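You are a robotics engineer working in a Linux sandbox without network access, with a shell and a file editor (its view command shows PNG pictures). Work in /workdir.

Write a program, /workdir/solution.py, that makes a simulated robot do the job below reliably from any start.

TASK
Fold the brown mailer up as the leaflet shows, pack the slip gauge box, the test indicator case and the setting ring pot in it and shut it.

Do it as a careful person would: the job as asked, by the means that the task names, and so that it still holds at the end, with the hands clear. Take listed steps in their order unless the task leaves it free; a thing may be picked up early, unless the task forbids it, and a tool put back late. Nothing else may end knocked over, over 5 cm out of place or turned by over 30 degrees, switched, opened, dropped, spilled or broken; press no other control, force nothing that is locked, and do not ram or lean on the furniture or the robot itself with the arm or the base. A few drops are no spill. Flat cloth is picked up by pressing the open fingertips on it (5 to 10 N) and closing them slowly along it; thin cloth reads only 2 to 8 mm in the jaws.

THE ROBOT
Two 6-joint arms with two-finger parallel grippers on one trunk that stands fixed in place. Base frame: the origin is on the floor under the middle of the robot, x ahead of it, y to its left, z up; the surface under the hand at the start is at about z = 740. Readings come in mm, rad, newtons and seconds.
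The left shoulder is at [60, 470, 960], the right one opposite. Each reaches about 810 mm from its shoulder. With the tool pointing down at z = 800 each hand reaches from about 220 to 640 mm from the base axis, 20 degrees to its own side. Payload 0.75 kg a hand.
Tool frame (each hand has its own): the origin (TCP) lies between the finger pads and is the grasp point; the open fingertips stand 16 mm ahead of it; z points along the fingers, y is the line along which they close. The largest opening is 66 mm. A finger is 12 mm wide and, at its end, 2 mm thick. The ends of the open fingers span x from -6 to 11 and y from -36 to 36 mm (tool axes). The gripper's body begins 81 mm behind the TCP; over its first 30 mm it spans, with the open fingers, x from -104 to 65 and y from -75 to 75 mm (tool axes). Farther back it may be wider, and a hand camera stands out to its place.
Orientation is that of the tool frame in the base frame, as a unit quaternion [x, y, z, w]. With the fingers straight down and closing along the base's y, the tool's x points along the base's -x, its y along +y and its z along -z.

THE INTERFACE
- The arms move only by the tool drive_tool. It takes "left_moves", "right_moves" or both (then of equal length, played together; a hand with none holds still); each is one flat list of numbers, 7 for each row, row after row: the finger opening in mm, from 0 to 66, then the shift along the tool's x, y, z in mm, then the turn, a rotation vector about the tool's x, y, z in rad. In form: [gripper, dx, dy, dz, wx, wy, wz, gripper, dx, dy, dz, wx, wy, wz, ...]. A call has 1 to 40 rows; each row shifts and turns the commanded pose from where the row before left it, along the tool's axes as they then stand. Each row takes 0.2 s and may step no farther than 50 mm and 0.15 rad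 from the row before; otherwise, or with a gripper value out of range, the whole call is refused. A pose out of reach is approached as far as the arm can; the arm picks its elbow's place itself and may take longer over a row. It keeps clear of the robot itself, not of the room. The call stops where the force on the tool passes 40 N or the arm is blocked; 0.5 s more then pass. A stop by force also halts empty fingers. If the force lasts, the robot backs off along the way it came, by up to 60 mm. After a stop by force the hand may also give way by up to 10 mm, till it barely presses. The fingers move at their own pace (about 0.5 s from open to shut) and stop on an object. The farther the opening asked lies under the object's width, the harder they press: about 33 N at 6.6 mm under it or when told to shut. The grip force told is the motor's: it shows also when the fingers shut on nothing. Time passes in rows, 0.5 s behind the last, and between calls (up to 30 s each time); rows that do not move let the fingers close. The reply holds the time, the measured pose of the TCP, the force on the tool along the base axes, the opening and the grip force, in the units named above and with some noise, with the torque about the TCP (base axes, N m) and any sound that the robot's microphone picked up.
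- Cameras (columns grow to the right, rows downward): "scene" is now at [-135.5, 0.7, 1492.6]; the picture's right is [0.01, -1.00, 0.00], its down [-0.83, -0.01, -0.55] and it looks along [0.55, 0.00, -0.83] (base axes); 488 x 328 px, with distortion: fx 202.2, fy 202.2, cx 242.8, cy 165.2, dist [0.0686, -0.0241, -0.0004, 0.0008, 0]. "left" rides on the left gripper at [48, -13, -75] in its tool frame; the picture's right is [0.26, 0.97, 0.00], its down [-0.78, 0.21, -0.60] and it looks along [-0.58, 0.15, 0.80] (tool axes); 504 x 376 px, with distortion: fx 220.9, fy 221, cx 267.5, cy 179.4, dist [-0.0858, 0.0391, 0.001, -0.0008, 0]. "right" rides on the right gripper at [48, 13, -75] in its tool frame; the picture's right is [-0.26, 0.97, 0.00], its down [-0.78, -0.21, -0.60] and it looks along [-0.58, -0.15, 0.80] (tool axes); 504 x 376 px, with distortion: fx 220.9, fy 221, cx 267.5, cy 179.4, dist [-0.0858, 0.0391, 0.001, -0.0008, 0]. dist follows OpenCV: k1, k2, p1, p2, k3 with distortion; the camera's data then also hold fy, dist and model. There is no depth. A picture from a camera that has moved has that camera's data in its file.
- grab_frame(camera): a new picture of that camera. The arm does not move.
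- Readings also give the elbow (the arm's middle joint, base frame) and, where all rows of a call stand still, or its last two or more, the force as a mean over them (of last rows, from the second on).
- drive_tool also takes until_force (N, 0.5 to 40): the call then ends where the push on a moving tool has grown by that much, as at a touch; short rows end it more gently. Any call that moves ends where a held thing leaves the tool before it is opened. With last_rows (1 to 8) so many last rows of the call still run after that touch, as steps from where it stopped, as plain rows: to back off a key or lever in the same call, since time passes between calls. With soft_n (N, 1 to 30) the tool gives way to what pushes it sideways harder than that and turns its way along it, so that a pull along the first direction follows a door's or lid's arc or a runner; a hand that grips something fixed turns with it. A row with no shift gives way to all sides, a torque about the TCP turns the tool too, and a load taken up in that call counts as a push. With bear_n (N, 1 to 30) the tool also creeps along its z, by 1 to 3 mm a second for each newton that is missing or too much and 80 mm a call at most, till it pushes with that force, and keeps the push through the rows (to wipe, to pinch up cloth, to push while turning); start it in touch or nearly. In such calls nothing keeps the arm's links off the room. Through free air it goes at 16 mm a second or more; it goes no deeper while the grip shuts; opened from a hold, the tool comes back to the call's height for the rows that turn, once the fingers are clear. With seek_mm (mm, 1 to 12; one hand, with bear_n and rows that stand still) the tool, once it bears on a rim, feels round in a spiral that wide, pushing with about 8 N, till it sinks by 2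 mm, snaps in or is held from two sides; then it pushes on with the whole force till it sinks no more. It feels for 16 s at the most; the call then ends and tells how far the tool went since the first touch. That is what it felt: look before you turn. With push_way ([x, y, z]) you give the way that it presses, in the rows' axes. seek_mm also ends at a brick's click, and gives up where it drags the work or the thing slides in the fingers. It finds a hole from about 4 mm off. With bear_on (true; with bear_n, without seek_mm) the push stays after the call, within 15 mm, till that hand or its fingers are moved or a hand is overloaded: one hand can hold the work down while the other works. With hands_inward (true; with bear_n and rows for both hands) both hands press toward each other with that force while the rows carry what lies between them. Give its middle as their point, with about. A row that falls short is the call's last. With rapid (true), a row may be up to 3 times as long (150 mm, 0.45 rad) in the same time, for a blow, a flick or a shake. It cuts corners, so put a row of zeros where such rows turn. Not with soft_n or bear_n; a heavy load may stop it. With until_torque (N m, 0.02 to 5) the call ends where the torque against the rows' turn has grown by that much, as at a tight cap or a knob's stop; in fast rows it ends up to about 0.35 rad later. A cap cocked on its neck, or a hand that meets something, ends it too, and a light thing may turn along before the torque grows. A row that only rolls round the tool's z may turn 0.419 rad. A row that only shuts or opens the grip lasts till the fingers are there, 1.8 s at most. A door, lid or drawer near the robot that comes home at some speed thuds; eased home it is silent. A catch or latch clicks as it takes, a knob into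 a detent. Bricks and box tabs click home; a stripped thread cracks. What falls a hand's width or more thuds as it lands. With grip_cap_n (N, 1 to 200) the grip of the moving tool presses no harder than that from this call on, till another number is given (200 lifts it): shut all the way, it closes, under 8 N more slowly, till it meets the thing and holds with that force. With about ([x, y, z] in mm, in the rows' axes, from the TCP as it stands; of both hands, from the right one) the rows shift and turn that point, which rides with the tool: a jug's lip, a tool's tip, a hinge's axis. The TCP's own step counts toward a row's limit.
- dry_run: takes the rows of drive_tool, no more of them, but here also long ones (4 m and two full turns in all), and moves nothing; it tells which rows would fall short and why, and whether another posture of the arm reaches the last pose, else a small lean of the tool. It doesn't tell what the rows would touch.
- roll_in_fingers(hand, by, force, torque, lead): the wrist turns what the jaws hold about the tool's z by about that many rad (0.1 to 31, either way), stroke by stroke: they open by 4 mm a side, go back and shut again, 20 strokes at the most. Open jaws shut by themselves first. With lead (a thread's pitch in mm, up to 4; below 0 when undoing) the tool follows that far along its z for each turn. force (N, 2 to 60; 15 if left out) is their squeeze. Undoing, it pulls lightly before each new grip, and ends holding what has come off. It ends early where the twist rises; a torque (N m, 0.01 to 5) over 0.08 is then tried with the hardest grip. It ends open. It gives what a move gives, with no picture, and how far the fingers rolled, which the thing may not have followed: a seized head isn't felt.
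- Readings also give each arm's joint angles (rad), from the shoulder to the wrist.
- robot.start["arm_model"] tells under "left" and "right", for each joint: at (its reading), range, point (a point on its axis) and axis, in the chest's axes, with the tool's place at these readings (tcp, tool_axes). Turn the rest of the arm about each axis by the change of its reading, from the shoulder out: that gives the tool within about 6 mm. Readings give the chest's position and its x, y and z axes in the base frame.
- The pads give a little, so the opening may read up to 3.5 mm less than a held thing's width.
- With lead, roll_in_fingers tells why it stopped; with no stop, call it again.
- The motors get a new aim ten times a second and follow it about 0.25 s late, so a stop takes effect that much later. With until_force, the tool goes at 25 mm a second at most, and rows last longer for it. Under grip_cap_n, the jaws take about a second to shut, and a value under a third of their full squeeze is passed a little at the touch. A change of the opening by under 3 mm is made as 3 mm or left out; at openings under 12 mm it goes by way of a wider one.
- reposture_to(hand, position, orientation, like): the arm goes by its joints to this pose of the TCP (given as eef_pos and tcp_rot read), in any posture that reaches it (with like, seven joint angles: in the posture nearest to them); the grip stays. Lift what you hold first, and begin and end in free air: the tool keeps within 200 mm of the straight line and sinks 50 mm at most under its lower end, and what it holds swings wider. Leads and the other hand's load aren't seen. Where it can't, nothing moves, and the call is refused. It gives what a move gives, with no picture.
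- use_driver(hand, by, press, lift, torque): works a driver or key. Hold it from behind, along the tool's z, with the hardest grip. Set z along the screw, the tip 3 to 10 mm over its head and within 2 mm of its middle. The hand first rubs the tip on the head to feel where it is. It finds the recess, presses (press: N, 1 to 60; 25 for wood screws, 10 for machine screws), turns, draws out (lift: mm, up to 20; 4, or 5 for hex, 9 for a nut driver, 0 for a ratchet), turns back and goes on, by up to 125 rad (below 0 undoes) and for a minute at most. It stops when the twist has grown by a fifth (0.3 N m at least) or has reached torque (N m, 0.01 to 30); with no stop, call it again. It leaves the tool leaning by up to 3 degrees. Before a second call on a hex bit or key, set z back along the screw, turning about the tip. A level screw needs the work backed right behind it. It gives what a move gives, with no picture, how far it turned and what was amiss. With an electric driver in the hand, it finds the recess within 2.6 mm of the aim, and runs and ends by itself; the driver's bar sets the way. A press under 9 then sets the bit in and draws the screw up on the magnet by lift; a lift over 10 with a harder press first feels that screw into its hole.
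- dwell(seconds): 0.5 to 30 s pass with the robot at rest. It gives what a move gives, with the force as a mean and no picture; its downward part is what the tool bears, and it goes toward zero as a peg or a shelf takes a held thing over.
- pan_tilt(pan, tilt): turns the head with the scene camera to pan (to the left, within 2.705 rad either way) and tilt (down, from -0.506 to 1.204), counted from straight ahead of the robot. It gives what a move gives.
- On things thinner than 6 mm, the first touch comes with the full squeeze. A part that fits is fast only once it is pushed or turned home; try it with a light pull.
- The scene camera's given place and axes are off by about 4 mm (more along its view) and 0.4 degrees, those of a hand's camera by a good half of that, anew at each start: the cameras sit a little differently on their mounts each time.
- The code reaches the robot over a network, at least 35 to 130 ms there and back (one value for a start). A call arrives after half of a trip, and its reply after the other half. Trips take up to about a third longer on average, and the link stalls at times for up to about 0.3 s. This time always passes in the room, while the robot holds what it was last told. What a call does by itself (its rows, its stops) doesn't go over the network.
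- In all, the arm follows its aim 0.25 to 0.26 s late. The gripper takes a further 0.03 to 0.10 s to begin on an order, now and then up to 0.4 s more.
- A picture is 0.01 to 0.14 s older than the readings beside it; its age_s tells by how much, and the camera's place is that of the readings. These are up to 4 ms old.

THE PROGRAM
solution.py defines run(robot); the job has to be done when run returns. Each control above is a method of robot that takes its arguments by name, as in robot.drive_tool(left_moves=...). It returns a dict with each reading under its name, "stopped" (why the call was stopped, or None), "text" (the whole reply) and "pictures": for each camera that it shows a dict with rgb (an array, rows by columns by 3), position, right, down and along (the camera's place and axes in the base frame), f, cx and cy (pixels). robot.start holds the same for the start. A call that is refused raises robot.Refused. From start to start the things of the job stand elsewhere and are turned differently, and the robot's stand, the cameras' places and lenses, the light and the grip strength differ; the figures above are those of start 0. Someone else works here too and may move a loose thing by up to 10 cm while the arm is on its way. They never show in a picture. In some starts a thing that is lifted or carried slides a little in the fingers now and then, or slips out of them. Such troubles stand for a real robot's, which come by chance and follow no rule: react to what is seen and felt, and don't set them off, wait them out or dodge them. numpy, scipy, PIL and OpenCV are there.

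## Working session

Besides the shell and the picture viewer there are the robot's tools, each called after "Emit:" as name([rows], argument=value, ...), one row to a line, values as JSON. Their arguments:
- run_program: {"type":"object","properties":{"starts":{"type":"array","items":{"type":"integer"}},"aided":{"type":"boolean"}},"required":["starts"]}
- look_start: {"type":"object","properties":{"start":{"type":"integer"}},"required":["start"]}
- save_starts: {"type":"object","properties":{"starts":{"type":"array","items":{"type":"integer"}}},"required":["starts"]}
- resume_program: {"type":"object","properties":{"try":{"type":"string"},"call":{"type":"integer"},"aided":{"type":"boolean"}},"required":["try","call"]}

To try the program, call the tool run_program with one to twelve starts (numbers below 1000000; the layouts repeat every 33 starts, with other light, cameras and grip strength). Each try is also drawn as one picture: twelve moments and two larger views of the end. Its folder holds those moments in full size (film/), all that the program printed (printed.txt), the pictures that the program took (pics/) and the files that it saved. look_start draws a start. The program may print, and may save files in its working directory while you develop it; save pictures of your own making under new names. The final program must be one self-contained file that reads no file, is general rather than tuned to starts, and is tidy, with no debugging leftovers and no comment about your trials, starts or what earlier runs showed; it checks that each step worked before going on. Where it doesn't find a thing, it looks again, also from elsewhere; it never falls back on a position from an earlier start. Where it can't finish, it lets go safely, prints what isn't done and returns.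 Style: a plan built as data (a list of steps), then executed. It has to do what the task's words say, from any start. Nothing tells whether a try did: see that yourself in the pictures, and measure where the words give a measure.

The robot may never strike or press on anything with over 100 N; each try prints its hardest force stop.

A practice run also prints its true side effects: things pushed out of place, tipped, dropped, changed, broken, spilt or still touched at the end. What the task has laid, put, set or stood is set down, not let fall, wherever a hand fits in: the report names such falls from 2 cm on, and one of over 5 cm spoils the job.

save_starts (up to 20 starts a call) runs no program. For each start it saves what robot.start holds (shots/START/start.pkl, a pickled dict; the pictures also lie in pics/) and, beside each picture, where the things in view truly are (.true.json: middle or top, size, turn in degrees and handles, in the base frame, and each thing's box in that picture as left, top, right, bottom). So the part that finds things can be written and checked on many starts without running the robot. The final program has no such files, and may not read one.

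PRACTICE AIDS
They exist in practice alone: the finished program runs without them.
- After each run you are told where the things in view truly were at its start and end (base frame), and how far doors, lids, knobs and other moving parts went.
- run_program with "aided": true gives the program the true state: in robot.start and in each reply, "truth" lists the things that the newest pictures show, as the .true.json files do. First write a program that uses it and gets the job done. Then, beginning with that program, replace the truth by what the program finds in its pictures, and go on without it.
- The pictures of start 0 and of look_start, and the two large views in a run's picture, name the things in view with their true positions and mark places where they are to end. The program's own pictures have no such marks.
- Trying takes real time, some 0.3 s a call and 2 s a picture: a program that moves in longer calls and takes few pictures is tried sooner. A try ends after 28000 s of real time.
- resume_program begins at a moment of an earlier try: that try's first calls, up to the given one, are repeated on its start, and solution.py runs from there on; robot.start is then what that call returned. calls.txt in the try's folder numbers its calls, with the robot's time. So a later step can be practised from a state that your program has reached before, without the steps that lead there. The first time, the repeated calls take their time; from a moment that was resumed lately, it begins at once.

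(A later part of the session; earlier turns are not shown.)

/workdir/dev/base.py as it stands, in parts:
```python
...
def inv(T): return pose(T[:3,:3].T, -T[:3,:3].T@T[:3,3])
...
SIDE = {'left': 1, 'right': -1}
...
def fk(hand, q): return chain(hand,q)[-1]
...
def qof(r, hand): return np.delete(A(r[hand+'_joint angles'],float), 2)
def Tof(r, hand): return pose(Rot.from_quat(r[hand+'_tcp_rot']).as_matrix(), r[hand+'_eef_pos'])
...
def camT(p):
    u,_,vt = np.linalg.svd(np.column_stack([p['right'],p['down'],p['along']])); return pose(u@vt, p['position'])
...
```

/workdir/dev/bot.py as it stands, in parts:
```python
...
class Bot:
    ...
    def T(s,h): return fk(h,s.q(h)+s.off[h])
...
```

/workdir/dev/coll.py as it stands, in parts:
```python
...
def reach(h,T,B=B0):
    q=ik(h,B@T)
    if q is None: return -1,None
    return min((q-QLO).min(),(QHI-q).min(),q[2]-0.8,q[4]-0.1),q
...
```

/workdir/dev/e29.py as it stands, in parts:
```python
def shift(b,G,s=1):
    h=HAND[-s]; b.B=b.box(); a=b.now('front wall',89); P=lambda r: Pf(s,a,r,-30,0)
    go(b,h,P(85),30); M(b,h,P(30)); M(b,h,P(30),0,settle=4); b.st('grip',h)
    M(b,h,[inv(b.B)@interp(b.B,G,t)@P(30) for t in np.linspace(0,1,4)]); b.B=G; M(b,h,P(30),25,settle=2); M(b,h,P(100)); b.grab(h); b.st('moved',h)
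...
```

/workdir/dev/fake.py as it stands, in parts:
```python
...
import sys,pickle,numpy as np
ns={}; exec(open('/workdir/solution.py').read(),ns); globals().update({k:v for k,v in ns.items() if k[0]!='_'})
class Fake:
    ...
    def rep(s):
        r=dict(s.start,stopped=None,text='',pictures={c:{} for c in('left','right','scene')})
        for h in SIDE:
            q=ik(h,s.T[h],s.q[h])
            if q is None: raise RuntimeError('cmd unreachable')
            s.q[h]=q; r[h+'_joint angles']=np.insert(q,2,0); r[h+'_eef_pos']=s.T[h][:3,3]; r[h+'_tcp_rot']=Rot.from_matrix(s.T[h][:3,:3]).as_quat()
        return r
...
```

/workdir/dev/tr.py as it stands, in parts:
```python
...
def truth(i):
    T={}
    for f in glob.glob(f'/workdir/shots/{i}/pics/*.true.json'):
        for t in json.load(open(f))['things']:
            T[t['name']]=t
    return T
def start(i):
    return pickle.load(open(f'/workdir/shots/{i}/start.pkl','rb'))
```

View /tmp/m.png

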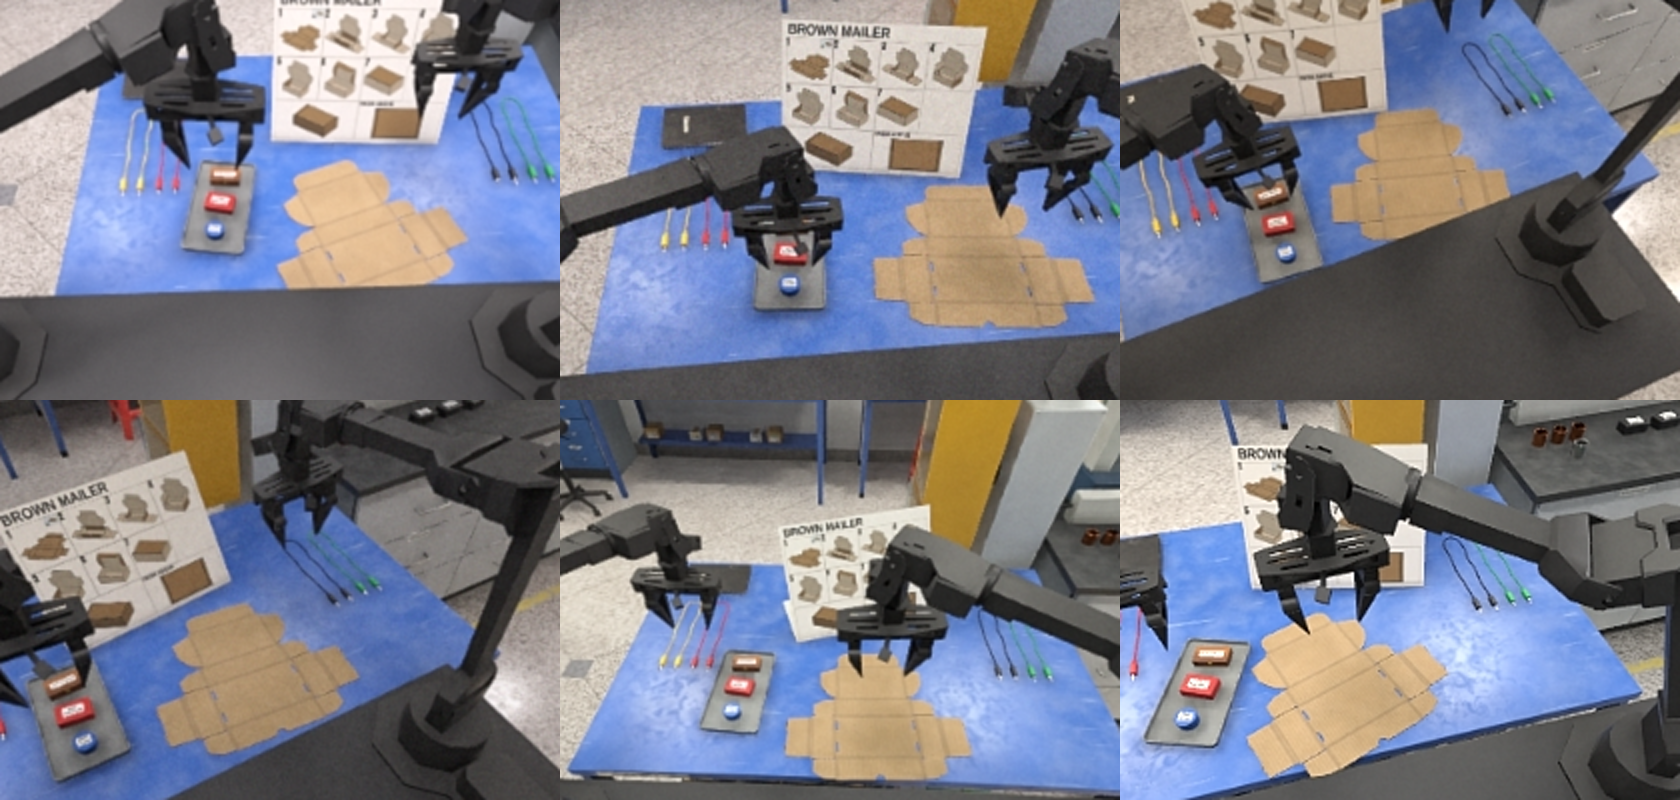

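```bash
cd /workdir; python3 - <<'E'
import pickle,numpy as np
exec(open('dev/base.py').read()); np.set_printoptions(precision=4)
s=pickle.load(open('shots/3/start.pkl','rb')); print({k:v for k,v in s['pictures']['left'].items() if k!='rgb'}); print({k:v for k,v in s.items() if k not in('pictures','text','arm_model')})
for h in SIDE:
    Ms=[];E=[]
    for n in range(33):
        s=pickle.load(open(f'shots/{n}/start.pkl','rb')); T=Tof(s,h); Ms.append(inv(T)@camT(s['pictures'][h])); E.append(fk(h,qof(s,h))[:3,3]-T[:3,3])
    M=np.mean(Ms,0); print(M,np.std(Ms,0)[:3],np.mean(E,0),np.std(E,0),sep='\n')
for n in range(0,33,4):
    s=pickle.load(open(f'shots/{n}/start.pkl','rb')); print(n,[(p['rgb'].shape,p['f']) for p in s['pictures'].values()],s['left_eef_pos'],s['right_eef_pos'],s['head pan, tilt'],s['chest position'])
L=pickle.load(open('runs/068_start24/log.pkl','rb'))['log']; print([l[3] for l in L if l[1]=='grab_frame'][0].keys())
E
```

```text
{'position': array([ 239.9,  -11.5, 1020.9]), 'right': array([-0.253 ,  0.9673,  0.0188]), 'down': array([0.7807, 0.1925, 0.5945]), 'along': array([ 0.5714,  0.1651, -0.8039]), 'f': 220.9, 'cx': 267.5, 'cy': 179.4, 'fy': 221.0, 'dist': array([-0.0858,  0.0391,  0.001 , -0.0008,  0.    ]), 'model': 'radial', 'age_s': 0.044}
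{'stopped': None, 'time_s': 0.0, 'left_eef_pos': [287.3, 2.3, 945.6], 'left_tcp_rot': [0.002, 1.0, 0.008, -0.003], 'left_wrist_force': [-0.3, 0.2, 0.0], 'left_wrist_torque': [0.02, -0.01, 0.03], 'left_grip_width': 66.1, 'left_gripper_force': 0.0, 'left_joint angles': [1.119, 0.628, 0.0, 1.018, 0.0, 1.513, 1.114], 'left_elbow': [158.0, 268.0, 1168.0], 'right_eef_pos': [304.4, -335.3, 1014.8], 'right_tcp_rot': [0.002, 1.0, -0.003, -0.005], 'right_wrist_force': [-0.1, -0.2, -0.3], 'right_wrist_torque': [0.02, -0.02, 0.04], 'right_grip_width': 66.1, 'right_gripper_force': 0.1, 'right_joint angles': [0.504, -0.243, 0.0, 1.984, 0.0, 1.414, 0.506], 'right_elbow': [47.8, -477.0, 1266.1], 'chest position': [-0.0, 0.0, 960.2], 'chest axes': [[1.0, 0.0, 0.0], [0.0, 1.0, 0.0], [0.0, 0.0, 1.0]], 'head pan, tilt': [-0.091, 0.986]}
[[  0.2566  -0.7759  -0.5763  47.6054]
 [  0.9665   0.2057   0.1534 -12.6729]
 [ -0.0005  -0.5963   0.8027 -75.0985]
 [  0.       0.       0.       1.    ]]
[[0.0009 0.0007 0.001  0.4164]
 [0.0002 0.001  0.001  0.4383]
 [0.0011 0.0009 0.0007 0.2005]]
[-0.0704  0.0414  0.0419]
[0.3144 0.2539 0.3297]
[[ -0.2562  -0.7758  -0.5766  47.6761]
 [  0.9666  -0.2056  -0.1528  12.6805]
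 [  0.      -0.5965   0.8026 -74.8954]
 [  0.       0.       0.       1.    ]]
[[0.0011 0.0007 0.0009 0.2385]
 [0.0003 0.0013 0.0011 0.3029]
 [0.0013 0.0009 0.0007 0.1695]]
[-0.124   0.0585  0.1402]
[0.232  0.2624 0.3473]
0 [((328, 488, 3), 202.2), ((376, 504, 3), 220.9), ((376, 504, 3), 220.9)] [329.7, 125.9, 1011.6] [356.1, -216.8, 1039.6] [0.009, 0.984] [-0.1, -0.1, 960.1]
4 [((328, 488, 3), 185.3), ((376, 504, 3), 220.9), ((376, 504, 3), 220.9)] [350.2, 38.4, 1014.4] [355.2, -219.4, 1046.8] [-0.353, 0.958] [-0.0, -0.2, 959.9]
8 [((328, 488, 3), 246.0), ((376, 504, 3), 220.9), ((376, 504, 3), 220.9)] [341.8, 86.1, 971.9] [357.1, -215.5, 1041.1] [-0.075, 0.908] [-0.1, 0.1, 960.1]
12 [((328, 488, 3), 197.3), ((376, 504, 3), 220.9), ((376, 504, 3), 220.9)] [338.7, 96.9, 996.3] [352.3, -223.1, 1014.8] [0.164, 0.824] [0.1, 0.1, 959.9]
16 [((328, 488, 3), 210.9), ((376, 504, 3), 220.9), ((376, 504, 3), 220.9)] [314.4, 161.3, 1069.3] [276.6, -82.1, 1044.2] [-0.19, 1.014] [-0.0, 0.2, 960.0]
20 [((328, 488, 3), 213.0), ((376, 504, 3), 220.9), ((376, 504, 3), 220.9)] [322.8, 143.0, 1000.0] [316.4, -157.3, 1040.2] [0.051, 0.859] [-0.0, -0.1, 959.9]
24 [((328, 488, 3), 187.5), ((376, 504, 3), 220.9), ((376, 504, 3), 220.9)] [441.9, 296.1, 995.9] [279.1, -72.6, 1058.5] [0.03, 0.894] [0.1, -0.1, 959.9]
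28 [((328, 488, 3), 184.7), ((376, 504, 3), 220.9), ((376, 504, 3), 220.9)] [401.6, 268.9, 1038.0] [285.2, -43.3, 1074.7] [-0.145, 1.164] [-0.1, -0.0, 959.9]
32 [((328, 488, 3), 191.9), ((376, 504, 3), 220.9), ((376, 504, 3), 220.9)] [276.7, 81.9, 1062.5] [386.2, -155.7, 971.0] [-0.267, 0.951] [-0.1, 0.0, 960.0]
dict_keys(['stopped', 'text', 'taken', 'truth'])
```

```bash
mkdir -p /workdir/src; cd /workdir/src; cat > p1_geometry.py <<'E'
"""Folds the brown mailer, packs the three gauges in it and shuts it.

Lengths are in mm, forces in N, moments in N mm, hinge and aiming angles in degrees and joint angles
in rad. The mailer's frame has its origin on the bench under the middle of the base, x to the right,
y toward the lid and z up. The job itself is the list PLAN at the end of the file.
"""
import itertools
from collections import namedtuple

import cv2
import numpy as np
from scipy import ndimage, optimize
from scipy.spatial.transform import Rotation


# ---------------------------------------------------------------------------------------- geometry

X, Y, UP = np.eye(3)
ZERO = np.zeros(3)
BENCH = 740.0
ramp = np.interp


class Setback(Exception):
    """Something did not go as it should; the step is looked at again and repeated."""


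def vec(*values):
    return np.array(values, float)


def sin(degrees):
    return np.sin(np.radians(degrees))


def cos(degrees):
    return np.cos(np.radians(degrees))


def norm(v):
    return np.linalg.norm(v, axis=-1)


def unit(v):
    return np.asarray(v, float) / norm(v)[..., None]


def wrap(degrees, period=360):
    return (degrees + period / 2) % period - period / 2


def pose(rotation=None, position=ZERO):
    T = np.eye(4)
    if rotation is not None:
        T[:3, :3] = rotation
    T[:3, 3] = position
    return T


def twist(turn, position=ZERO):
    """The pose given by a rotation vector in rad and a shift."""
    return pose(cv2.Rodrigues(np.array(turn, float))[0], position)


def turn_of(T):
    return Rotation.from_matrix(T[:3, :3]).as_rotvec()


def inverse(T):
    return pose(T[:3, :3].T, -T[:3, :3].T @ T[:3, 3])


def apply(T, points):
    return np.asarray(points, float) @ T[:3, :3].T + T[:3, 3]


def shifted(T, shift):
    return pose(T[:3, :3], T[:3, 3] + shift)


def hinged(point, axis, degrees):
    """The turn about a line."""
    T = twist(unit(axis) * np.radians(degrees))
    return shifted(T, point - apply(T, point))


def between(T0, T1, share):
    return shifted(T0 @ twist(share * turn_of(inverse(T0) @ T1)), share * (T1 - T0)[:3, 3])


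def on_bench(x, y, yaw):
    return twist(np.radians(yaw) * UP, (x, y, BENCH))


def place_of(T):
    """x, y and yaw of a pose on the bench."""
    return vec(T[0, 3], T[1, 3], np.degrees(np.arctan2(T[1, 0], T[0, 0])))


def heading(azimuth, dip):
    return vec(cos(azimuth) * cos(dip), sin(azimuth) * cos(dip), -sin(dip))


TIP = vec(3, 0, 16)


def tool(point, along, camera_side, tip=TIP):
    """The tool pose that points one way, has its camera on a given side and its tip at a point."""
    z = unit(along)
    y = unit(np.cross(z, camera_side))
    R = np.column_stack([np.cross(y, z), y, z])
    return pose(R, point - R @ tip)


def aim(point, azimuth, dip, roll=0, tip=TIP, side=1):
    """The tool pose by its angles; roll 0 has the camera underneath, side -1 mirrors in x."""
    azimuth = azimuth if side > 0 else 180 - azimuth
    along = heading(azimuth, dip)
    camera_side = apply(hinged(ZERO, along, roll * side), heading(azimuth, dip + 90))
    return tool(vec(side, 1, 1) * point, along, camera_side, tip)


def finger(T, toward, grip):
    """In tool axes, the tip of the finger that lies toward a direction."""
    return TIP + Y * grip / 2 * np.sign(T[:3, 1] @ toward)


def with_finger(T, toward, grip, point):
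    """The tool turned as T with the tip of the finger that lies toward a direction at a point."""
    return shifted(T, point - apply(T, finger(T, toward, grip)))
E
cat > p2_arms.py <<'E'


# ---------------------------------------------------------------------------------------- the arms

LOW = vec(-3.05, -1.815, 0.035, -3.05, -1.83, -3.05)
HIGH = vec(3.05, 1.22, 3.106, 3.05, 2.199, 3.05)
ELBOW = vec(59.55, 0, 300)
FOREARM, HAND = 300.0, 199.7
MASSES = vec(0, 0.79, 0.32, 0.41, 0.11, 0.85)
MASS_CENTRES = vec((0, 0, 0), (20, 0, 200), (0, 0, 105), (0, 0, 50), (0, 0, 45), (-15, 0, -100))
COMPLIANCE = vec(15, 3.3, 3.8, 10, 7, 40) / 1000
FINGER_BALLS = ((3, 2, 10, 6), (0, 6, -6, 11), (-2, 11, -28, 18), (-5, 15, -58, 25))
HAND_BALLS = [(-5, y, -97, 34) for y in (-50, -17, 17, 50)] + [
    (-72, 0, -130, 42), (42, 0, -91, 33), (0, 0, -135, 46), (0, 0, -190, 46)]

# A point of a path: the tool's pose, the force that it is to exert there, and the finger opening.
Way = namedtuple('Way', 'pose force grip', defaults=(ZERO, None))


class Arm:
    """One arm: its kinematics, its calibration and where it has been sent."""

    def __init__(self, rig, name, side):
        self.rig, self.name, self.side = rig, name, side
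        self.shoulder = vec(60, 470 * side, 960)
        self.lens_mount = tool(vec(47.6, -12.7 * side, -75), vec(-0.5764, 0.153 * side, 0.8027),
                               vec(0.2566 * side, 0.9665, 0), ZERO)
        self.offsets = np.zeros(6)      # the true joint angles less their readings
        self.mount_error = np.eye(4)
        self.grip = 66.0
        self.rest()

    def links(self, q):
        s = self.side
        joints = ((-s * UP, self.shoulder), (Y, ZERO), (Y, ELBOW), (-s * UP, 200 * UP),
                  (Y, (FOREARM - 200) * UP), (-s * UP, HAND * UP))
        frames = [twist(axis * angle, at) for (axis, at), angle in zip(joints, q)]
        return list(itertools.accumulate(frames, np.matmul))

    def forward(self, q):
        return self.links(q)[-1]

    def solve(self, T, near=None, wrist=1):
        """The joint angles for a pose: those nearest to given ones, or with the wrist bent one way."""
        w = T[:3, 3] - HAND * T[:3, 2] - self.shoulder
        upper = norm(ELBOW)
        c = (w @ w - upper ** 2 - FOREARM ** 2) / (2 * upper * FOREARM)
        if abs(c) > 1:
            return None
        yaw, bend, lead = np.arctan2(w[1], w[0]), np.arccos(c), np.arctan2(ELBOW[0], ELBOW[2])
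        lift = (np.arctan2(norm(w[:2]), w[2]) - lead
                - np.arctan2(FOREARM * np.sin(bend), upper + FOREARM * c))
        M = (twist(yaw * UP) @ twist((lift + bend + lead) * Y)).T @ T
        s = self.side
        both = [vec(-s * yaw, lift, bend + lead, -s * np.arctan2(k * M[1, 2], k * M[0, 2]),
                    k * np.arccos(np.clip(M[2, 2], -1, 1)), -s * np.arctan2(k * M[2, 1], -k * M[2, 0]))
                for k in (wrist, -wrist)]
        return both[0] if near is None else min(both, key=lambda q: np.abs(q - near).sum())

    def margin(self, q):
        """How far true joint angles are from their limits and from the stretched arm."""
        if q is None:
            return -1.0
        q = q - self.offsets
        return min((q - LOW).min(), (HIGH - q).min(), q[2] - 0.4)

    def aim_for(self, q, force):
        """The joint command under which the soft joints rest at q while the tip exerts a force."""
        links = self.links(q)
        s = self.side
        axes = vec(*(T[:3, 1] if i in (1, 2, 4) else -s * T[:3, 2] for i, T in enumerate(links)))
        origins = vec(*(T[:3, 3] for T in links))
        moments = vec(*(m * apply(T, c) for m, T, c in zip(MASSES, links, MASS_CENTRES)))
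        levers = np.cumsum(moments[::-1], 0)[::-1] - np.cumsum(MASSES[::-1])[::-1, None] * origins
        weight = (np.cross(levers / 1000, -9.81 * UP) * axes).sum(1)
        strained = q + COMPLIANCE * (np.cross(axes, apply(links[-1], TIP) - origins) @ force) / 1000
        self.drag = np.clip(self.drag + (strained - self.strained) / 0.002, -1, 1)
        self.strained = strained
        sag = vec(1, 0, 8, 0, 0, 1) + vec(0, 2.3, 0, 10, 8, 40) * weight
        friction = vec(1.7, 5 + 1.1 * abs(weight[1]), 6.4, 3.8, 4, 2.2)
        self.q, self.force = q, force
        self.command = self.forward(strained + (self.drag * friction - sag) / 1000 + self.trim)
        return self.command

    def reading(self):
        """The joint readings, refined by the reading of the tool's position."""
        reply = self.rig.reply
        q = np.delete(vec(*reply[self.name + '_joint angles']), 2)
        finer = self.solve(pose(self.forward(q)[:3, :3], reply[self.name + '_eef_pos']), q)
        return q if finer is None or np.abs(finer - q).max() > 0.006 else finer

    def rest(self):
        """Takes the measured pose for the commanded one, as the robot does after a stop."""
        self.q = self.strained = self.reading()
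        self.drag, self.trim, self.force = np.zeros(6), np.zeros(6), ZERO
        self.command = self.forward(self.q)

    def learn(self, share=1.0):
        """Corrects the coming commands by how far the arm now rests from where it was sent."""
        self.trim = self.trim + share * (self.q - self.reading())

    @property
    def goal(self):
        return inverse(self.rig.frame) @ self.forward(self.q + self.offsets)

    @property
    def at(self):
        return inverse(self.rig.frame) @ self.forward(self.reading() + self.offsets)

    @property
    def width(self):
        return self.rig.reply[self.name + '_grip_width']

    @property
    def other(self):
        return self.rig.right if self.side > 0 else self.rig.left

    def balls(self, q, grip):
        """Balls (x, y, z, radius) that cover the hand and the forearm."""
        links = self.links(q)
        fingers = [(x, k * (grip / 2 + y), z, r) for k in (-1, 1) for x, y, z, r in FINGER_BALLS]
        hand, forearm = vec(*fingers, *HAND_BALLS), vec(*((0, 0, z, 42) for z in range(0, 241, 60)))
        hand[:, :3], forearm[:, :3] = apply(links[5], hand[:, :3]), apply(links[2], forearm[:, :3])
        return np.vstack([hand, forearm])

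    def move(self, *ways, grip=None, **options):
        if grip is not None:
            self.grip = grip
        self.rig.move({self: ways}, **options)

    def set_grip(self, grip):
        """Opens or shuts the fingers where the hand stands and gives the opening that they reach."""
        self.move(Way(self.goal, self.rig.frame[:3, :3].T @ self.force), grip=grip, settle=3)
        return self.width

    def jump(self, q):
        """Goes by the joints to true joint angles; this also sets the command absolutely."""
        self.trim = np.zeros(6)
        T = self.aim_for(q - self.offsets, ZERO)
        self.rig.call('reposture_to', hand=self.name, position=T[:3, 3].tolist(),
                      orientation=Rotation.from_matrix(T[:3, :3]).as_quat().tolist(),
                      like=np.insert(self.q, 2, 0).tolist())

    def raised(self, q, height):
        """Joint angles on the way straight up from q, drawn in where the arm would be too short."""
        T, path = self.forward(q), [q]
        inward = unit((self.shoulder - T[:3, 3]) * (1, 1, 0))
        for z in np.arange(30, height + 1, 30):
            options = (self.solve(shifted(T, z * UP + d * inward), path[-1]) for d in (0, z / 2))
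            step = next((o for o in options if self.margin(o) > 0 and abs(o - path[-1]).max() < 0.5
                         and o[4] * np.sign(q[4]) > min(0.15, abs(q[4]))), None)
            if step is None:
                return None
            path.append(step)
        return path

    def route(self, goal, grip):
        """A way to true joint angles that keeps clear: up, across by the joints, and down."""
        start = self.q + self.offsets
        other = self.other.balls(self.other.q + self.other.offsets, self.other.grip)
        ups = {h: self.raised(start, h) for h in (0, 60, 120, 210)}
        downs = {h: self.raised(goal, h) for h in (0, 60, 120, 210)}
        aside = self.solve(aim((300, 330 * self.side, 1060), -25 * self.side, 70))
        best, best_room = None, -8
        for up, down, detour in sorted(itertools.product(ups, downs, (0, 400)), key=sum):
            if ups[up] is None or downs[down] is None:
                continue
            across = [ups[up][-1], *([aside] if detour else []), downs[down][-1]]
            steps = (np.linspace(a, b, 14)[1:] for a, b in zip(across, across[1:]))
            path = np.vstack([ups[up], *steps, downs[down][::-1]])
            balls = vec(*(self.balls(q, grip) for q in path))
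            room = self.rig.room(balls, other)
            gone = np.r_[0, np.cumsum(norm(np.diff(balls[..., :3], axis=0)).mean(1))]
            wanted = np.minimum(20, np.minimum(room[0] + gone / 6, room[-1] + (gone[-1] - gone) / 6) - 3)
            if (room - wanted).min() > best_room:
                best, best_room = (ups[up], across, downs[down][::-1]), (room - wanted).min()
            if best_room >= 0:
                break
        if best is None:
            raise Setback(f'the {self.name} hand has no clear way')
        return best

    def travel(self, T, grip=None, wrist=1):
        """Goes through free air to a pose."""
        goal = self.solve(self.rig.frame @ T, wrist=wrist)
        if self.margin(goal) < 0:
            raise Setback(f'the {self.name} hand cannot reach')
        grip = self.grip if grip is None else grip
        up, across, down = self.route(goal, max(grip, self.grip, self.width))
        self.trim = np.zeros(6)
        pending = up[1:]
        for a, b in zip(across, across[1:]):
            if a[4] * b[4] > 0 and min(abs(a[4]), abs(b[4])) > 0.25:
                A, B = self.forward(a), self.forward(b)
                rows = max(norm(turn_of(inverse(A) @ B)) / 0.2, norm((A - B)[:3, 3]) / 60,
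                           np.abs(a - b).max() / 0.22)
                pending += list(np.linspace(a, b, int(rows) + 2)[1:])
            else:
                self.follow(pending, grip)
                self.jump(b)
                pending = []
        self.follow(pending + down[1:], grip)

    def follow(self, path, grip):
        if path or grip != self.grip:
            poses = [inverse(self.rig.frame) @ self.forward(q) for q in path]
            self.move(*poses or [self.goal], grip=grip, step=42, turn=0.13)


class Rig:
    """Both arms. Paths are given in the frame self.frame."""

    def __init__(self, robot):
        self.robot, self.reply = robot, robot.start
        self.frame = np.eye(4)
        self.obstacles = []     # functions that give the distance of points from a thing
        self.clicks = 0
        self.left, self.right = Arm(self, 'left', 1), Arm(self, 'right', -1)
        self.arms = (self.left, self.right)

    def call(self, name, **arguments):
        try:
            reply = getattr(self.robot, name)(**arguments)
        except self.robot.Refused as refusal:
            for arm in self.arms:
                arm.rest()
            raise Setback(f'refused: {refusal}')
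        DEV.called(self, name, arguments, reply)  #dev
        if 'left_eef_pos' in reply:
            self.reply = reply
        self.clicks += sum(line.count('click') for line in reply['text'].splitlines() if 'heard' in line)
        return reply

    def wait(self, seconds):
        self.call('dwell', seconds=seconds)

    def room(self, balls, other):
        """For each set of balls, its least distance from the bench, the stand and everything else."""
        centres = balls[..., :3]
        stand = np.hypot(np.maximum(centres[..., 0] - 165, 0), np.maximum(centres[..., 2] - 850, 0))
        distances = [centres[..., 2] - BENCH - 15, stand,
                     (norm(centres[..., None, :] - other[:, :3]) - other[:, 3]).min(-1)]
        distances += [distance(centres) for distance in self.obstacles]
        return (np.min(distances, 0) - balls[..., 3]).min(-1)

    def commands(self, paths, step, turn):
        """For each row, each arm's opening and commanded pose; the arms keep in time."""
        rows = []
        for i in range(max(map(len, paths.values()))):
            legs, count = {}, 1
            for arm, ways in paths.items():
                way = ways[min(i, len(ways) - 1)]
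                way = way if isinstance(way, Way) else Way(way)
                a = Way(arm.forward(arm.q + arm.offsets), arm.force, arm.grip)
                b = Way(self.frame @ way.pose, self.frame[:3, :3] @ way.force,
                        arm.grip if way.grip is None else way.grip)
                legs[arm] = a, b
                count = max(count, norm((a.pose - b.pose)[:3, 3]) / step, norm(a.force - b.force) / 4,
                            norm(turn_of(inverse(a.pose) @ b.pose)) / turn)
            done = 0
            while done < 1 - 1e-9:
                for part in (1, 2, 4, 8, 16):
                    share = min(1, done + 1 / np.ceil(count - 1e-6) / part)
                    joints = {arm: arm.solve(between(a.pose, b.pose, share), arm.q)
                              for arm, (a, b) in legs.items()}
                    for arm, q in joints.items():
                        if arm.margin(q) < 0:
                            raise Setback(f'the {arm.name} hand cannot follow its path')
                    if all(abs(q - arm.offsets - arm.q).max() < 0.25 for arm, q in joints.items()):
                        break
                done = share
                for arm, (a, b) in legs.items():
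                    arm.grip = a.grip + (b.grip - a.grip) * share
                    arm.aim_for(joints[arm] - arm.offsets, a.force + (b.force - a.force) * share)
                rows.append({arm: (arm.grip, arm.command) for arm in self.arms})
        return rows

    def move(self, paths, step=34.0, turn=0.11, settle=0, carrying=False):
        """Moves one or both arms along lists of poses or Ways."""
        before = {arm: dict(vars(arm)) for arm in self.arms}
        try:
            rows = self.commands(paths, step, turn)
        except Setback:
            for arm in self.arms:
                vars(arm).update(before[arm])
            raise
        rows += rows[-1:] * settle
        told, moving = {arm: before[arm]['command'] for arm in self.arms}, list(paths)
        while rows:
            moves = {}
            for arm in moving:
                moves[arm.name + '_moves'] = numbers = []
                for row in rows[:40]:
                    grip, command = row[arm]
                    change, told[arm] = inverse(told[arm]) @ command, command
                    numbers += map(float, (np.clip(grip, 0, 66), *change[:3, 3], *turn_of(change)))
            reply = self.call('drive_tool', **moves)
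            stopped = reply['stopped'] or ''
            if 'left the tool' in stopped and not carrying:
                rows = rows[int(stopped.split('row ')[1].split()[0].strip(':')) - 1:]
                told, moving = {arm: arm.forward(arm.reading()) for arm in self.arms}, self.arms
            elif stopped or 'out of reach' in reply['text']:
                for arm in self.arms:
                    arm.rest()
                raise Setback(stopped.split(';')[0] or 'a pose was out of reach')
            else:
                rows = rows[40:]
E
cat > p3_mailer.py <<'E'


# -------------------------------------------------------------------------------------- the mailer

CARD = 3.0
SIDES = {-1: 'left', 1: 'right'}
Panel = namedtuple('Panel', 'parent point axis outline')


def mailer_panels():
    """The flat blank: each panel with its parent, its crease and its outline."""
    def across(parent, y, half):
        return Panel(parent, vec(0, y, CARD / 2), X * np.sign(y),
                     vec(*half, *((-u, v) for u, v in half[::-1] if u)))

    def along(parent, side, x, outline):
        return Panel(parent, vec(side * x, 0, CARD / 2), -side * Y, vec(*outline) * (side, 1))

    panels = {
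        'base': across(None, 1, [(98, -56.5), (98, 56.5)]),
        'front': across('base', -56.5, [(0, -99.3), (7.4, -102.5), (10.5, -109.6), (95, -109.6),
                                        (95, -56.5)]),
        'back': across('base', 56.5, [(95, 56.5), (95, 109.5)]),
        'lid': across('back', 109.5, [(87, 109.5), (87, 219)]),
        'tuck': across('lid', 219, [(82, 219), (82, 246), (80.5, 253), (76.5, 259.5), (70.5, 263.7),
                                    (63, 265)])}
    ear = vec((95, 58), (146.4, 62), (146.4, 92), (123, 105.2), (95, 108))
    wing = [(87, 112), (99, 115.7), (106, 121.4), (114, 130), (122, 142), (130.5, 158), (130.5, 197.5),
            (87, 212)]
    inner = [(158.2, 54), (208.5, 51), (208.5, 40), (211, 39), (211, 20), (208.5, 19)]
    for s, side in SIDES.items():
        panels.update({
            f'{side} front ear': along('front', s, 95, ear * (1, -1)),
            f'{side} back ear': along('back', s, 95, ear),
            f'{side} wing': along('lid', s, 87, wing),
            f'{side} outer': along('base', s, 98.3, [(98.3, -54.5), (151.3, -54.5), (151.3, 54.5),
                                                     (98.3, 54.5)]),
            f'{side} top': along(f'{side} outer', s, 151.3, [(151.3, -54), (158.2, -54), (158.2, 54),
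                                                             (151.3, 54)]),
            f'{side} inner': along(f'{side} top', s, 158.2, inner + [(u, -v) for u, v in inner[::-1]])})
    return panels


PANELS = mailer_panels()
CREASES = list(PANELS)[1:]


def folded(angles, place=np.eye(4)):
    """Each panel's frame (in which it has the flat blank's coordinates) at given crease angles."""
    frames = {'base': place}
    for name in CREASES:
        parent, point, axis, _ = PANELS[name]
        angle = angles.get(name, 0)
        frames[name] = frames[parent] @ hinged(point, axis, angle) if angle else frames[parent]
    return frames


def card_distance(frames, points):
    distances = []
    for name, frame in frames.items():
        p, outline = apply(inverse(frame), points), PANELS[name].outline
        distances.append(norm(p - np.clip(p, (*outline.min(0), 0), (*outline.max(0), CARD))))
    return np.min(distances, 0)
E
cat > d_dev.py <<'E'


import pickle, time, traceback, base64, zlib
np.set_printoptions(precision=1, suppress=True, linewidth=200)
TRUE = {'front': 'front wall', 'back': 'back wall', 'lid': 'lid', 'tuck': 'tuck flap'}
for _s in ('left', 'right'):
    TRUE.update({f'{_s} {a}': f'{_s} {b}' for a, b in (('front ear', 'front ear'), ('back ear', 'back ear'), ('wing', 'lid wing'), ('outer', 'outer wall'), ('top', 'wall top'), ('inner', 'inner wall'))})
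SHORT = {k: ''.join(w[0] for w in k.split()) if ' ' in k else k[0].upper() for k in TRUE}


class Dev:
    def __init__(s):
        s.n = 0; s.log = []; s.pics = []; s.truth = {}; s.fresh = []; s.t0 = time.time(); s.snaps = []; s.stamp = {}

    def note(s, r):
        if r.get('truth'):
            s.fresh = [t['name'].replace('brown mailer ', '') for t in r['truth']]
            for n, t in zip(s.fresh, r['truth']): s.truth[n] = t; s.stamp[n] = s.n

    def called(s, rig, name, k, r):
        s.n += 1; s.note(r)
        s.log.append((s.n, name, k, {a: b for a, b in r.items() if a != 'pictures'}, time.time() - s.t0, time.process_time()))
        if name == 'grab_frame':
            s.pics.append(dict(r['pictures'][k['camera']], cam=k['camera'], n=s.n, tag='', r={a: b for a, b in rig.reply.items() if a != 'pictures'},
                               q={a.name: a.reading() for a in rig.arms}, truth=dict(s.truth), fresh=list(s.fresh), stamp=dict(s.stamp)))

    def place(s):
        t = s.truth['brown mailer']; return on_bench(*t['centre'][:2], t['yaw'])

    def angles(s, fresh=False):
        return {k: s.truth[n]['now'] for k, n in TRUE.items() if n in s.truth and (not fresh or n in s.fresh)}

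    def st(s, tag, arm, tip=TIP):
        if 'brown mailer' not in s.truth: return print(s.n, tag, arm.name[0], apply(arm.at, tip), 'g', arm.width)
        B = arm.rig.frame; P = inverse(B) @ s.place(); snd = [l for l in arm.rig.reply['text'].split('\n') if 'heard' in l]
        F = B[:3, :3].T @ vec(*arm.rig.reply[arm.name + '_wrist_force'])
        f = lambda v: ','.join('%.0f' % x for x in v)
        print(f"{s.n} {tag} {arm.name[0]} {f(apply(arm.at, tip))} e{f(apply(arm.at, tip) - apply(arm.goal, tip))} F{f(F)} g{arm.width} box{f(place_of(P))} t{s.truth['brown mailer']['tilt']}",
              ' '.join(f'{SHORT[k]}={v:.0f}' for k, v in s.angles(True).items() if abs(v) > 1.5), *snd)

    def save(s):
        pickle.dump(dict(log=s.log, pics=s.pics, snaps=s.snaps), open('log.pkl', 'wb'))
        print('real %.0f s, cpu %.0f s, calls %d, pics %d' % (time.time() - s.t0, time.process_time(), s.n, len(s.pics)), '\n' * 3 + ' ' * 2500)


DEV = Dev()
E
cat > x1.py <<'E'


def view_pose(arm, target, swing, dip, roll, distance):
    d = target - arm.shoulder
    for less in range(0, 50, 5):
        T = aim(ZERO, np.degrees(np.arctan2(d[1], d[0])) + swing * arm.side * (1 - less / 60), dip - less, roll * arm.side)
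        ray = T[:3, :3] @ unit(vec(-0.245, 0.06 * arm.side, 0.966))
        T = shifted(T, target - distance * ray - apply(T, arm.lens_mount[:3, 3]))
        q = arm.solve(T)
        if arm.margin(q) > 0.1 and q[2] > 0.75 and T[2, 3] > 850 and abs(q[4]) > .2: return T


def run(robot):
    rig = Rig(robot); DEV.note(robot.start)
    try:
        park = lambda a: aim((330, 560 * a.side, 1020), 15 * a.side, 85)
        for a in rig.arms: a.jump(a.solve(park(a)))
        print(rig.reply['time_s'], time.time() - DEV.t0)
        rig.call('pan_tilt', pan=0, tilt=0.88); rig.call('grab_frame', camera='scene'); B = DEV.place()
        for a in rig.arms:
            for v in ((0, 75, 0, 340), (-40, 60, -70, 330), (0, 88, -130, 300), (40, 60, -30, 330), (0, 50, 0, 380), (40, 75, 70, 280), (0, 88, 130, 300), (-40, 55, 60, 330), (0, 60, -100, 260), (-60, 65, 0, 300)):
                T = view_pose(a, apply(B, (0, 30, 0)), *v)
                if T is None: print('no', a.name, v); continue
                try: a.travel(T)
                except Setback as e: print(e); continue
                rig.call('grab_frame', camera=a.name); print(a.name, v, T[:3, 3], (a.q - a.reading()) * 1000, rig.reply['time_s'], '%.0f' % (time.time() - DEV.t0))
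            a.travel(park(a))
    except Exception: traceback.print_exc(file=__import__('sys').stdout)
    finally: DEV.save()
E
cat > ../dev/b.sh <<'E'
#!/bin/bash
# b.sh extra-files... : dev build
cd /workdir/src; cat p1_*.py p2_*.py p3_*.py $(ls p4_*.py p5_*.py p6_*.py p7_*.py p8_*.py 2>/dev/null) d_dev.py "$@" > ../solution.py; python3 -m py_compile ../solution.py
E
chmod +x ../dev/b.sh; ../dev/b.sh x1.py; cat > ../dev/fk.py <<'E'
"""offline dry run of solution.py from a saved start: fk.py START"""
import sys,pickle,json,glob,numpy as np,os
ns={}; exec(open('/workdir/solution.py').read(),ns); globals().update({k:v for k,v in ns.items() if k[0]!='_'})
class Fake:
    class Refused(Exception): pass
    def __init__(s,n):
        s.start=pickle.load(open(f'/workdir/shots/{n}/start.pkl','rb')); s.start['truth']=json.load(open(f'/workdir/shots/{n}/pics/000_scene.true.json'))['things']
        s.rig=Rig(s); s.q={a.name:a.reading() for a in s.rig.arms}; s.T={a.name:a.forward(a.reading()) for a in s.rig.arms}; s.g={'left':66,'right':66}; s.t=0
    def rep(s):
        r=dict(s.start,stopped=None,text='',time_s=round(s.t,1))
        for a in s.rig.arms:
            h=a.name; q=a.solve(s.T[h],s.q[h])
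            if q is None: raise RuntimeError('cmd unreachable')
            if np.abs(q-s.q[h]).max()>.5: print('JUMP',h,q,s.q[h])
            s.q[h]=q; r[h+'_joint angles']=np.insert(q,2,0); r[h+'_eef_pos']=s.T[h][:3,3]; r[h+'_grip_width']=s.g[h]
        return r
    def drive_tool(s,**k):
        for h in ('left','right'):
            for row in np.reshape(k.get(h+'_moves',[]),(-1,7)):
                assert np.linalg.norm(row[1:4])<=50 and np.linalg.norm(row[4:])<=0.15,(h,row)
                s.T[h]=s.T[h]@twist(row[4:],row[1:4]); s.g[h]=row[0]; s.rep()
        s.t+=.5+max(len(v) for a,v in k.items() if 'moves' in a)/35
        return s.rep()
    def reposture_to(s,hand,position,orientation,like):
        s.T[hand]=pose(Rotation.from_quat(orientation).as_matrix(),position); s.q[hand]=np.delete(np.array(like),2); s.t+=3; return s.rep()
    def __getattr__(s,n): return lambda **k: s.rep()
if __name__=='__main__':
    os.chdir('/tmp'); run(Fake(int(sys.argv[1])))
E
cd ..; python3 dev/fk.py 3 | cut -c1-170 | grep -v '^ *$'
```

```text
6 0.00603795051574707
left (0, 75, 0, 340) [ 307.9 -184.1  894.2] [-0.7  7.6 14.4  3.9  9.7 -1.2] 12.1 0
left (-40, 60, -70, 330) [ 362.9 -168.3  876.3] [ 2.7  7.8 14.4 -7.  -1.5  7.1] 15.0 0
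no left (0, 88, -130, 300)
no left (40, 60, -30, 330)
left (0, 50, 0, 380) [ 299.  -168.1  934.9] [-0.7 39.8 14.4  3.9  1.3 -1.2] 17.9 0
no left (40, 75, 70, 280)
no left (0, 88, 130, 300)
no left (-40, 55, 60, 330)
no left (0, 60, -100, 260)
no left (-60, 65, 0, 300)
right (0, 75, 0, 340) [ 291.4 -393.3  976. ] [-0.7 12.2  1.6  3.9  6.8 -1.2] 25.7 0
right (-40, 60, -70, 330) [ 292.  -458.8  949.2] [ 2.7 -2.5  1.6 -7.8 -3.5  5.6] 27.8 0
right (0, 88, -130, 300) [ 397.9 -352.5  955.9] [-0.7  1.2 14.4  4.7 -4.4 -1.1] 33.5 0
right (40, 60, -30, 330) [ 266.8 -293.8  938.9] [-0.7 15.6  1.6  8.4  2.6  0.1] 36.4 0
right (0, 50, 0, 380) [ 173.1 -425.9  934.9] [-0.7  2.   1.6  1.5 -6.4 -1.2] 39.7 0
right (40, 75, 70, 280) [ 326.2 -364.6  926.4] [ 2.7 -0.8 14.4 -2.5  5.8  2. ] 43.0 0
right (0, 88, 130, 300) [ 401.4 -393.1  955.6] [ 2.7  1.  14.4 -4.7 -4.4  3.1] 47.5 0
right (-40, 55, 60, 330) [ 287.4 -532.9  896.6] [ 2.7 14.6  1.6 -7.9 -0.2 -4.3] 62.9 0
right (0, 60, -100, 260) [ 305.5 -381.   895.8] [-0.7 11.6  1.6  5.1  7.1  5.7] 69.8 0
right (-60, 65, 0, 300) [ 358.  -482.3  924.1] [ 2.7  0.  14.4 -7.9 -5.3  3.2] 77.5 0
real 0 s, cpu 1 s, calls 33, pics 14 
```

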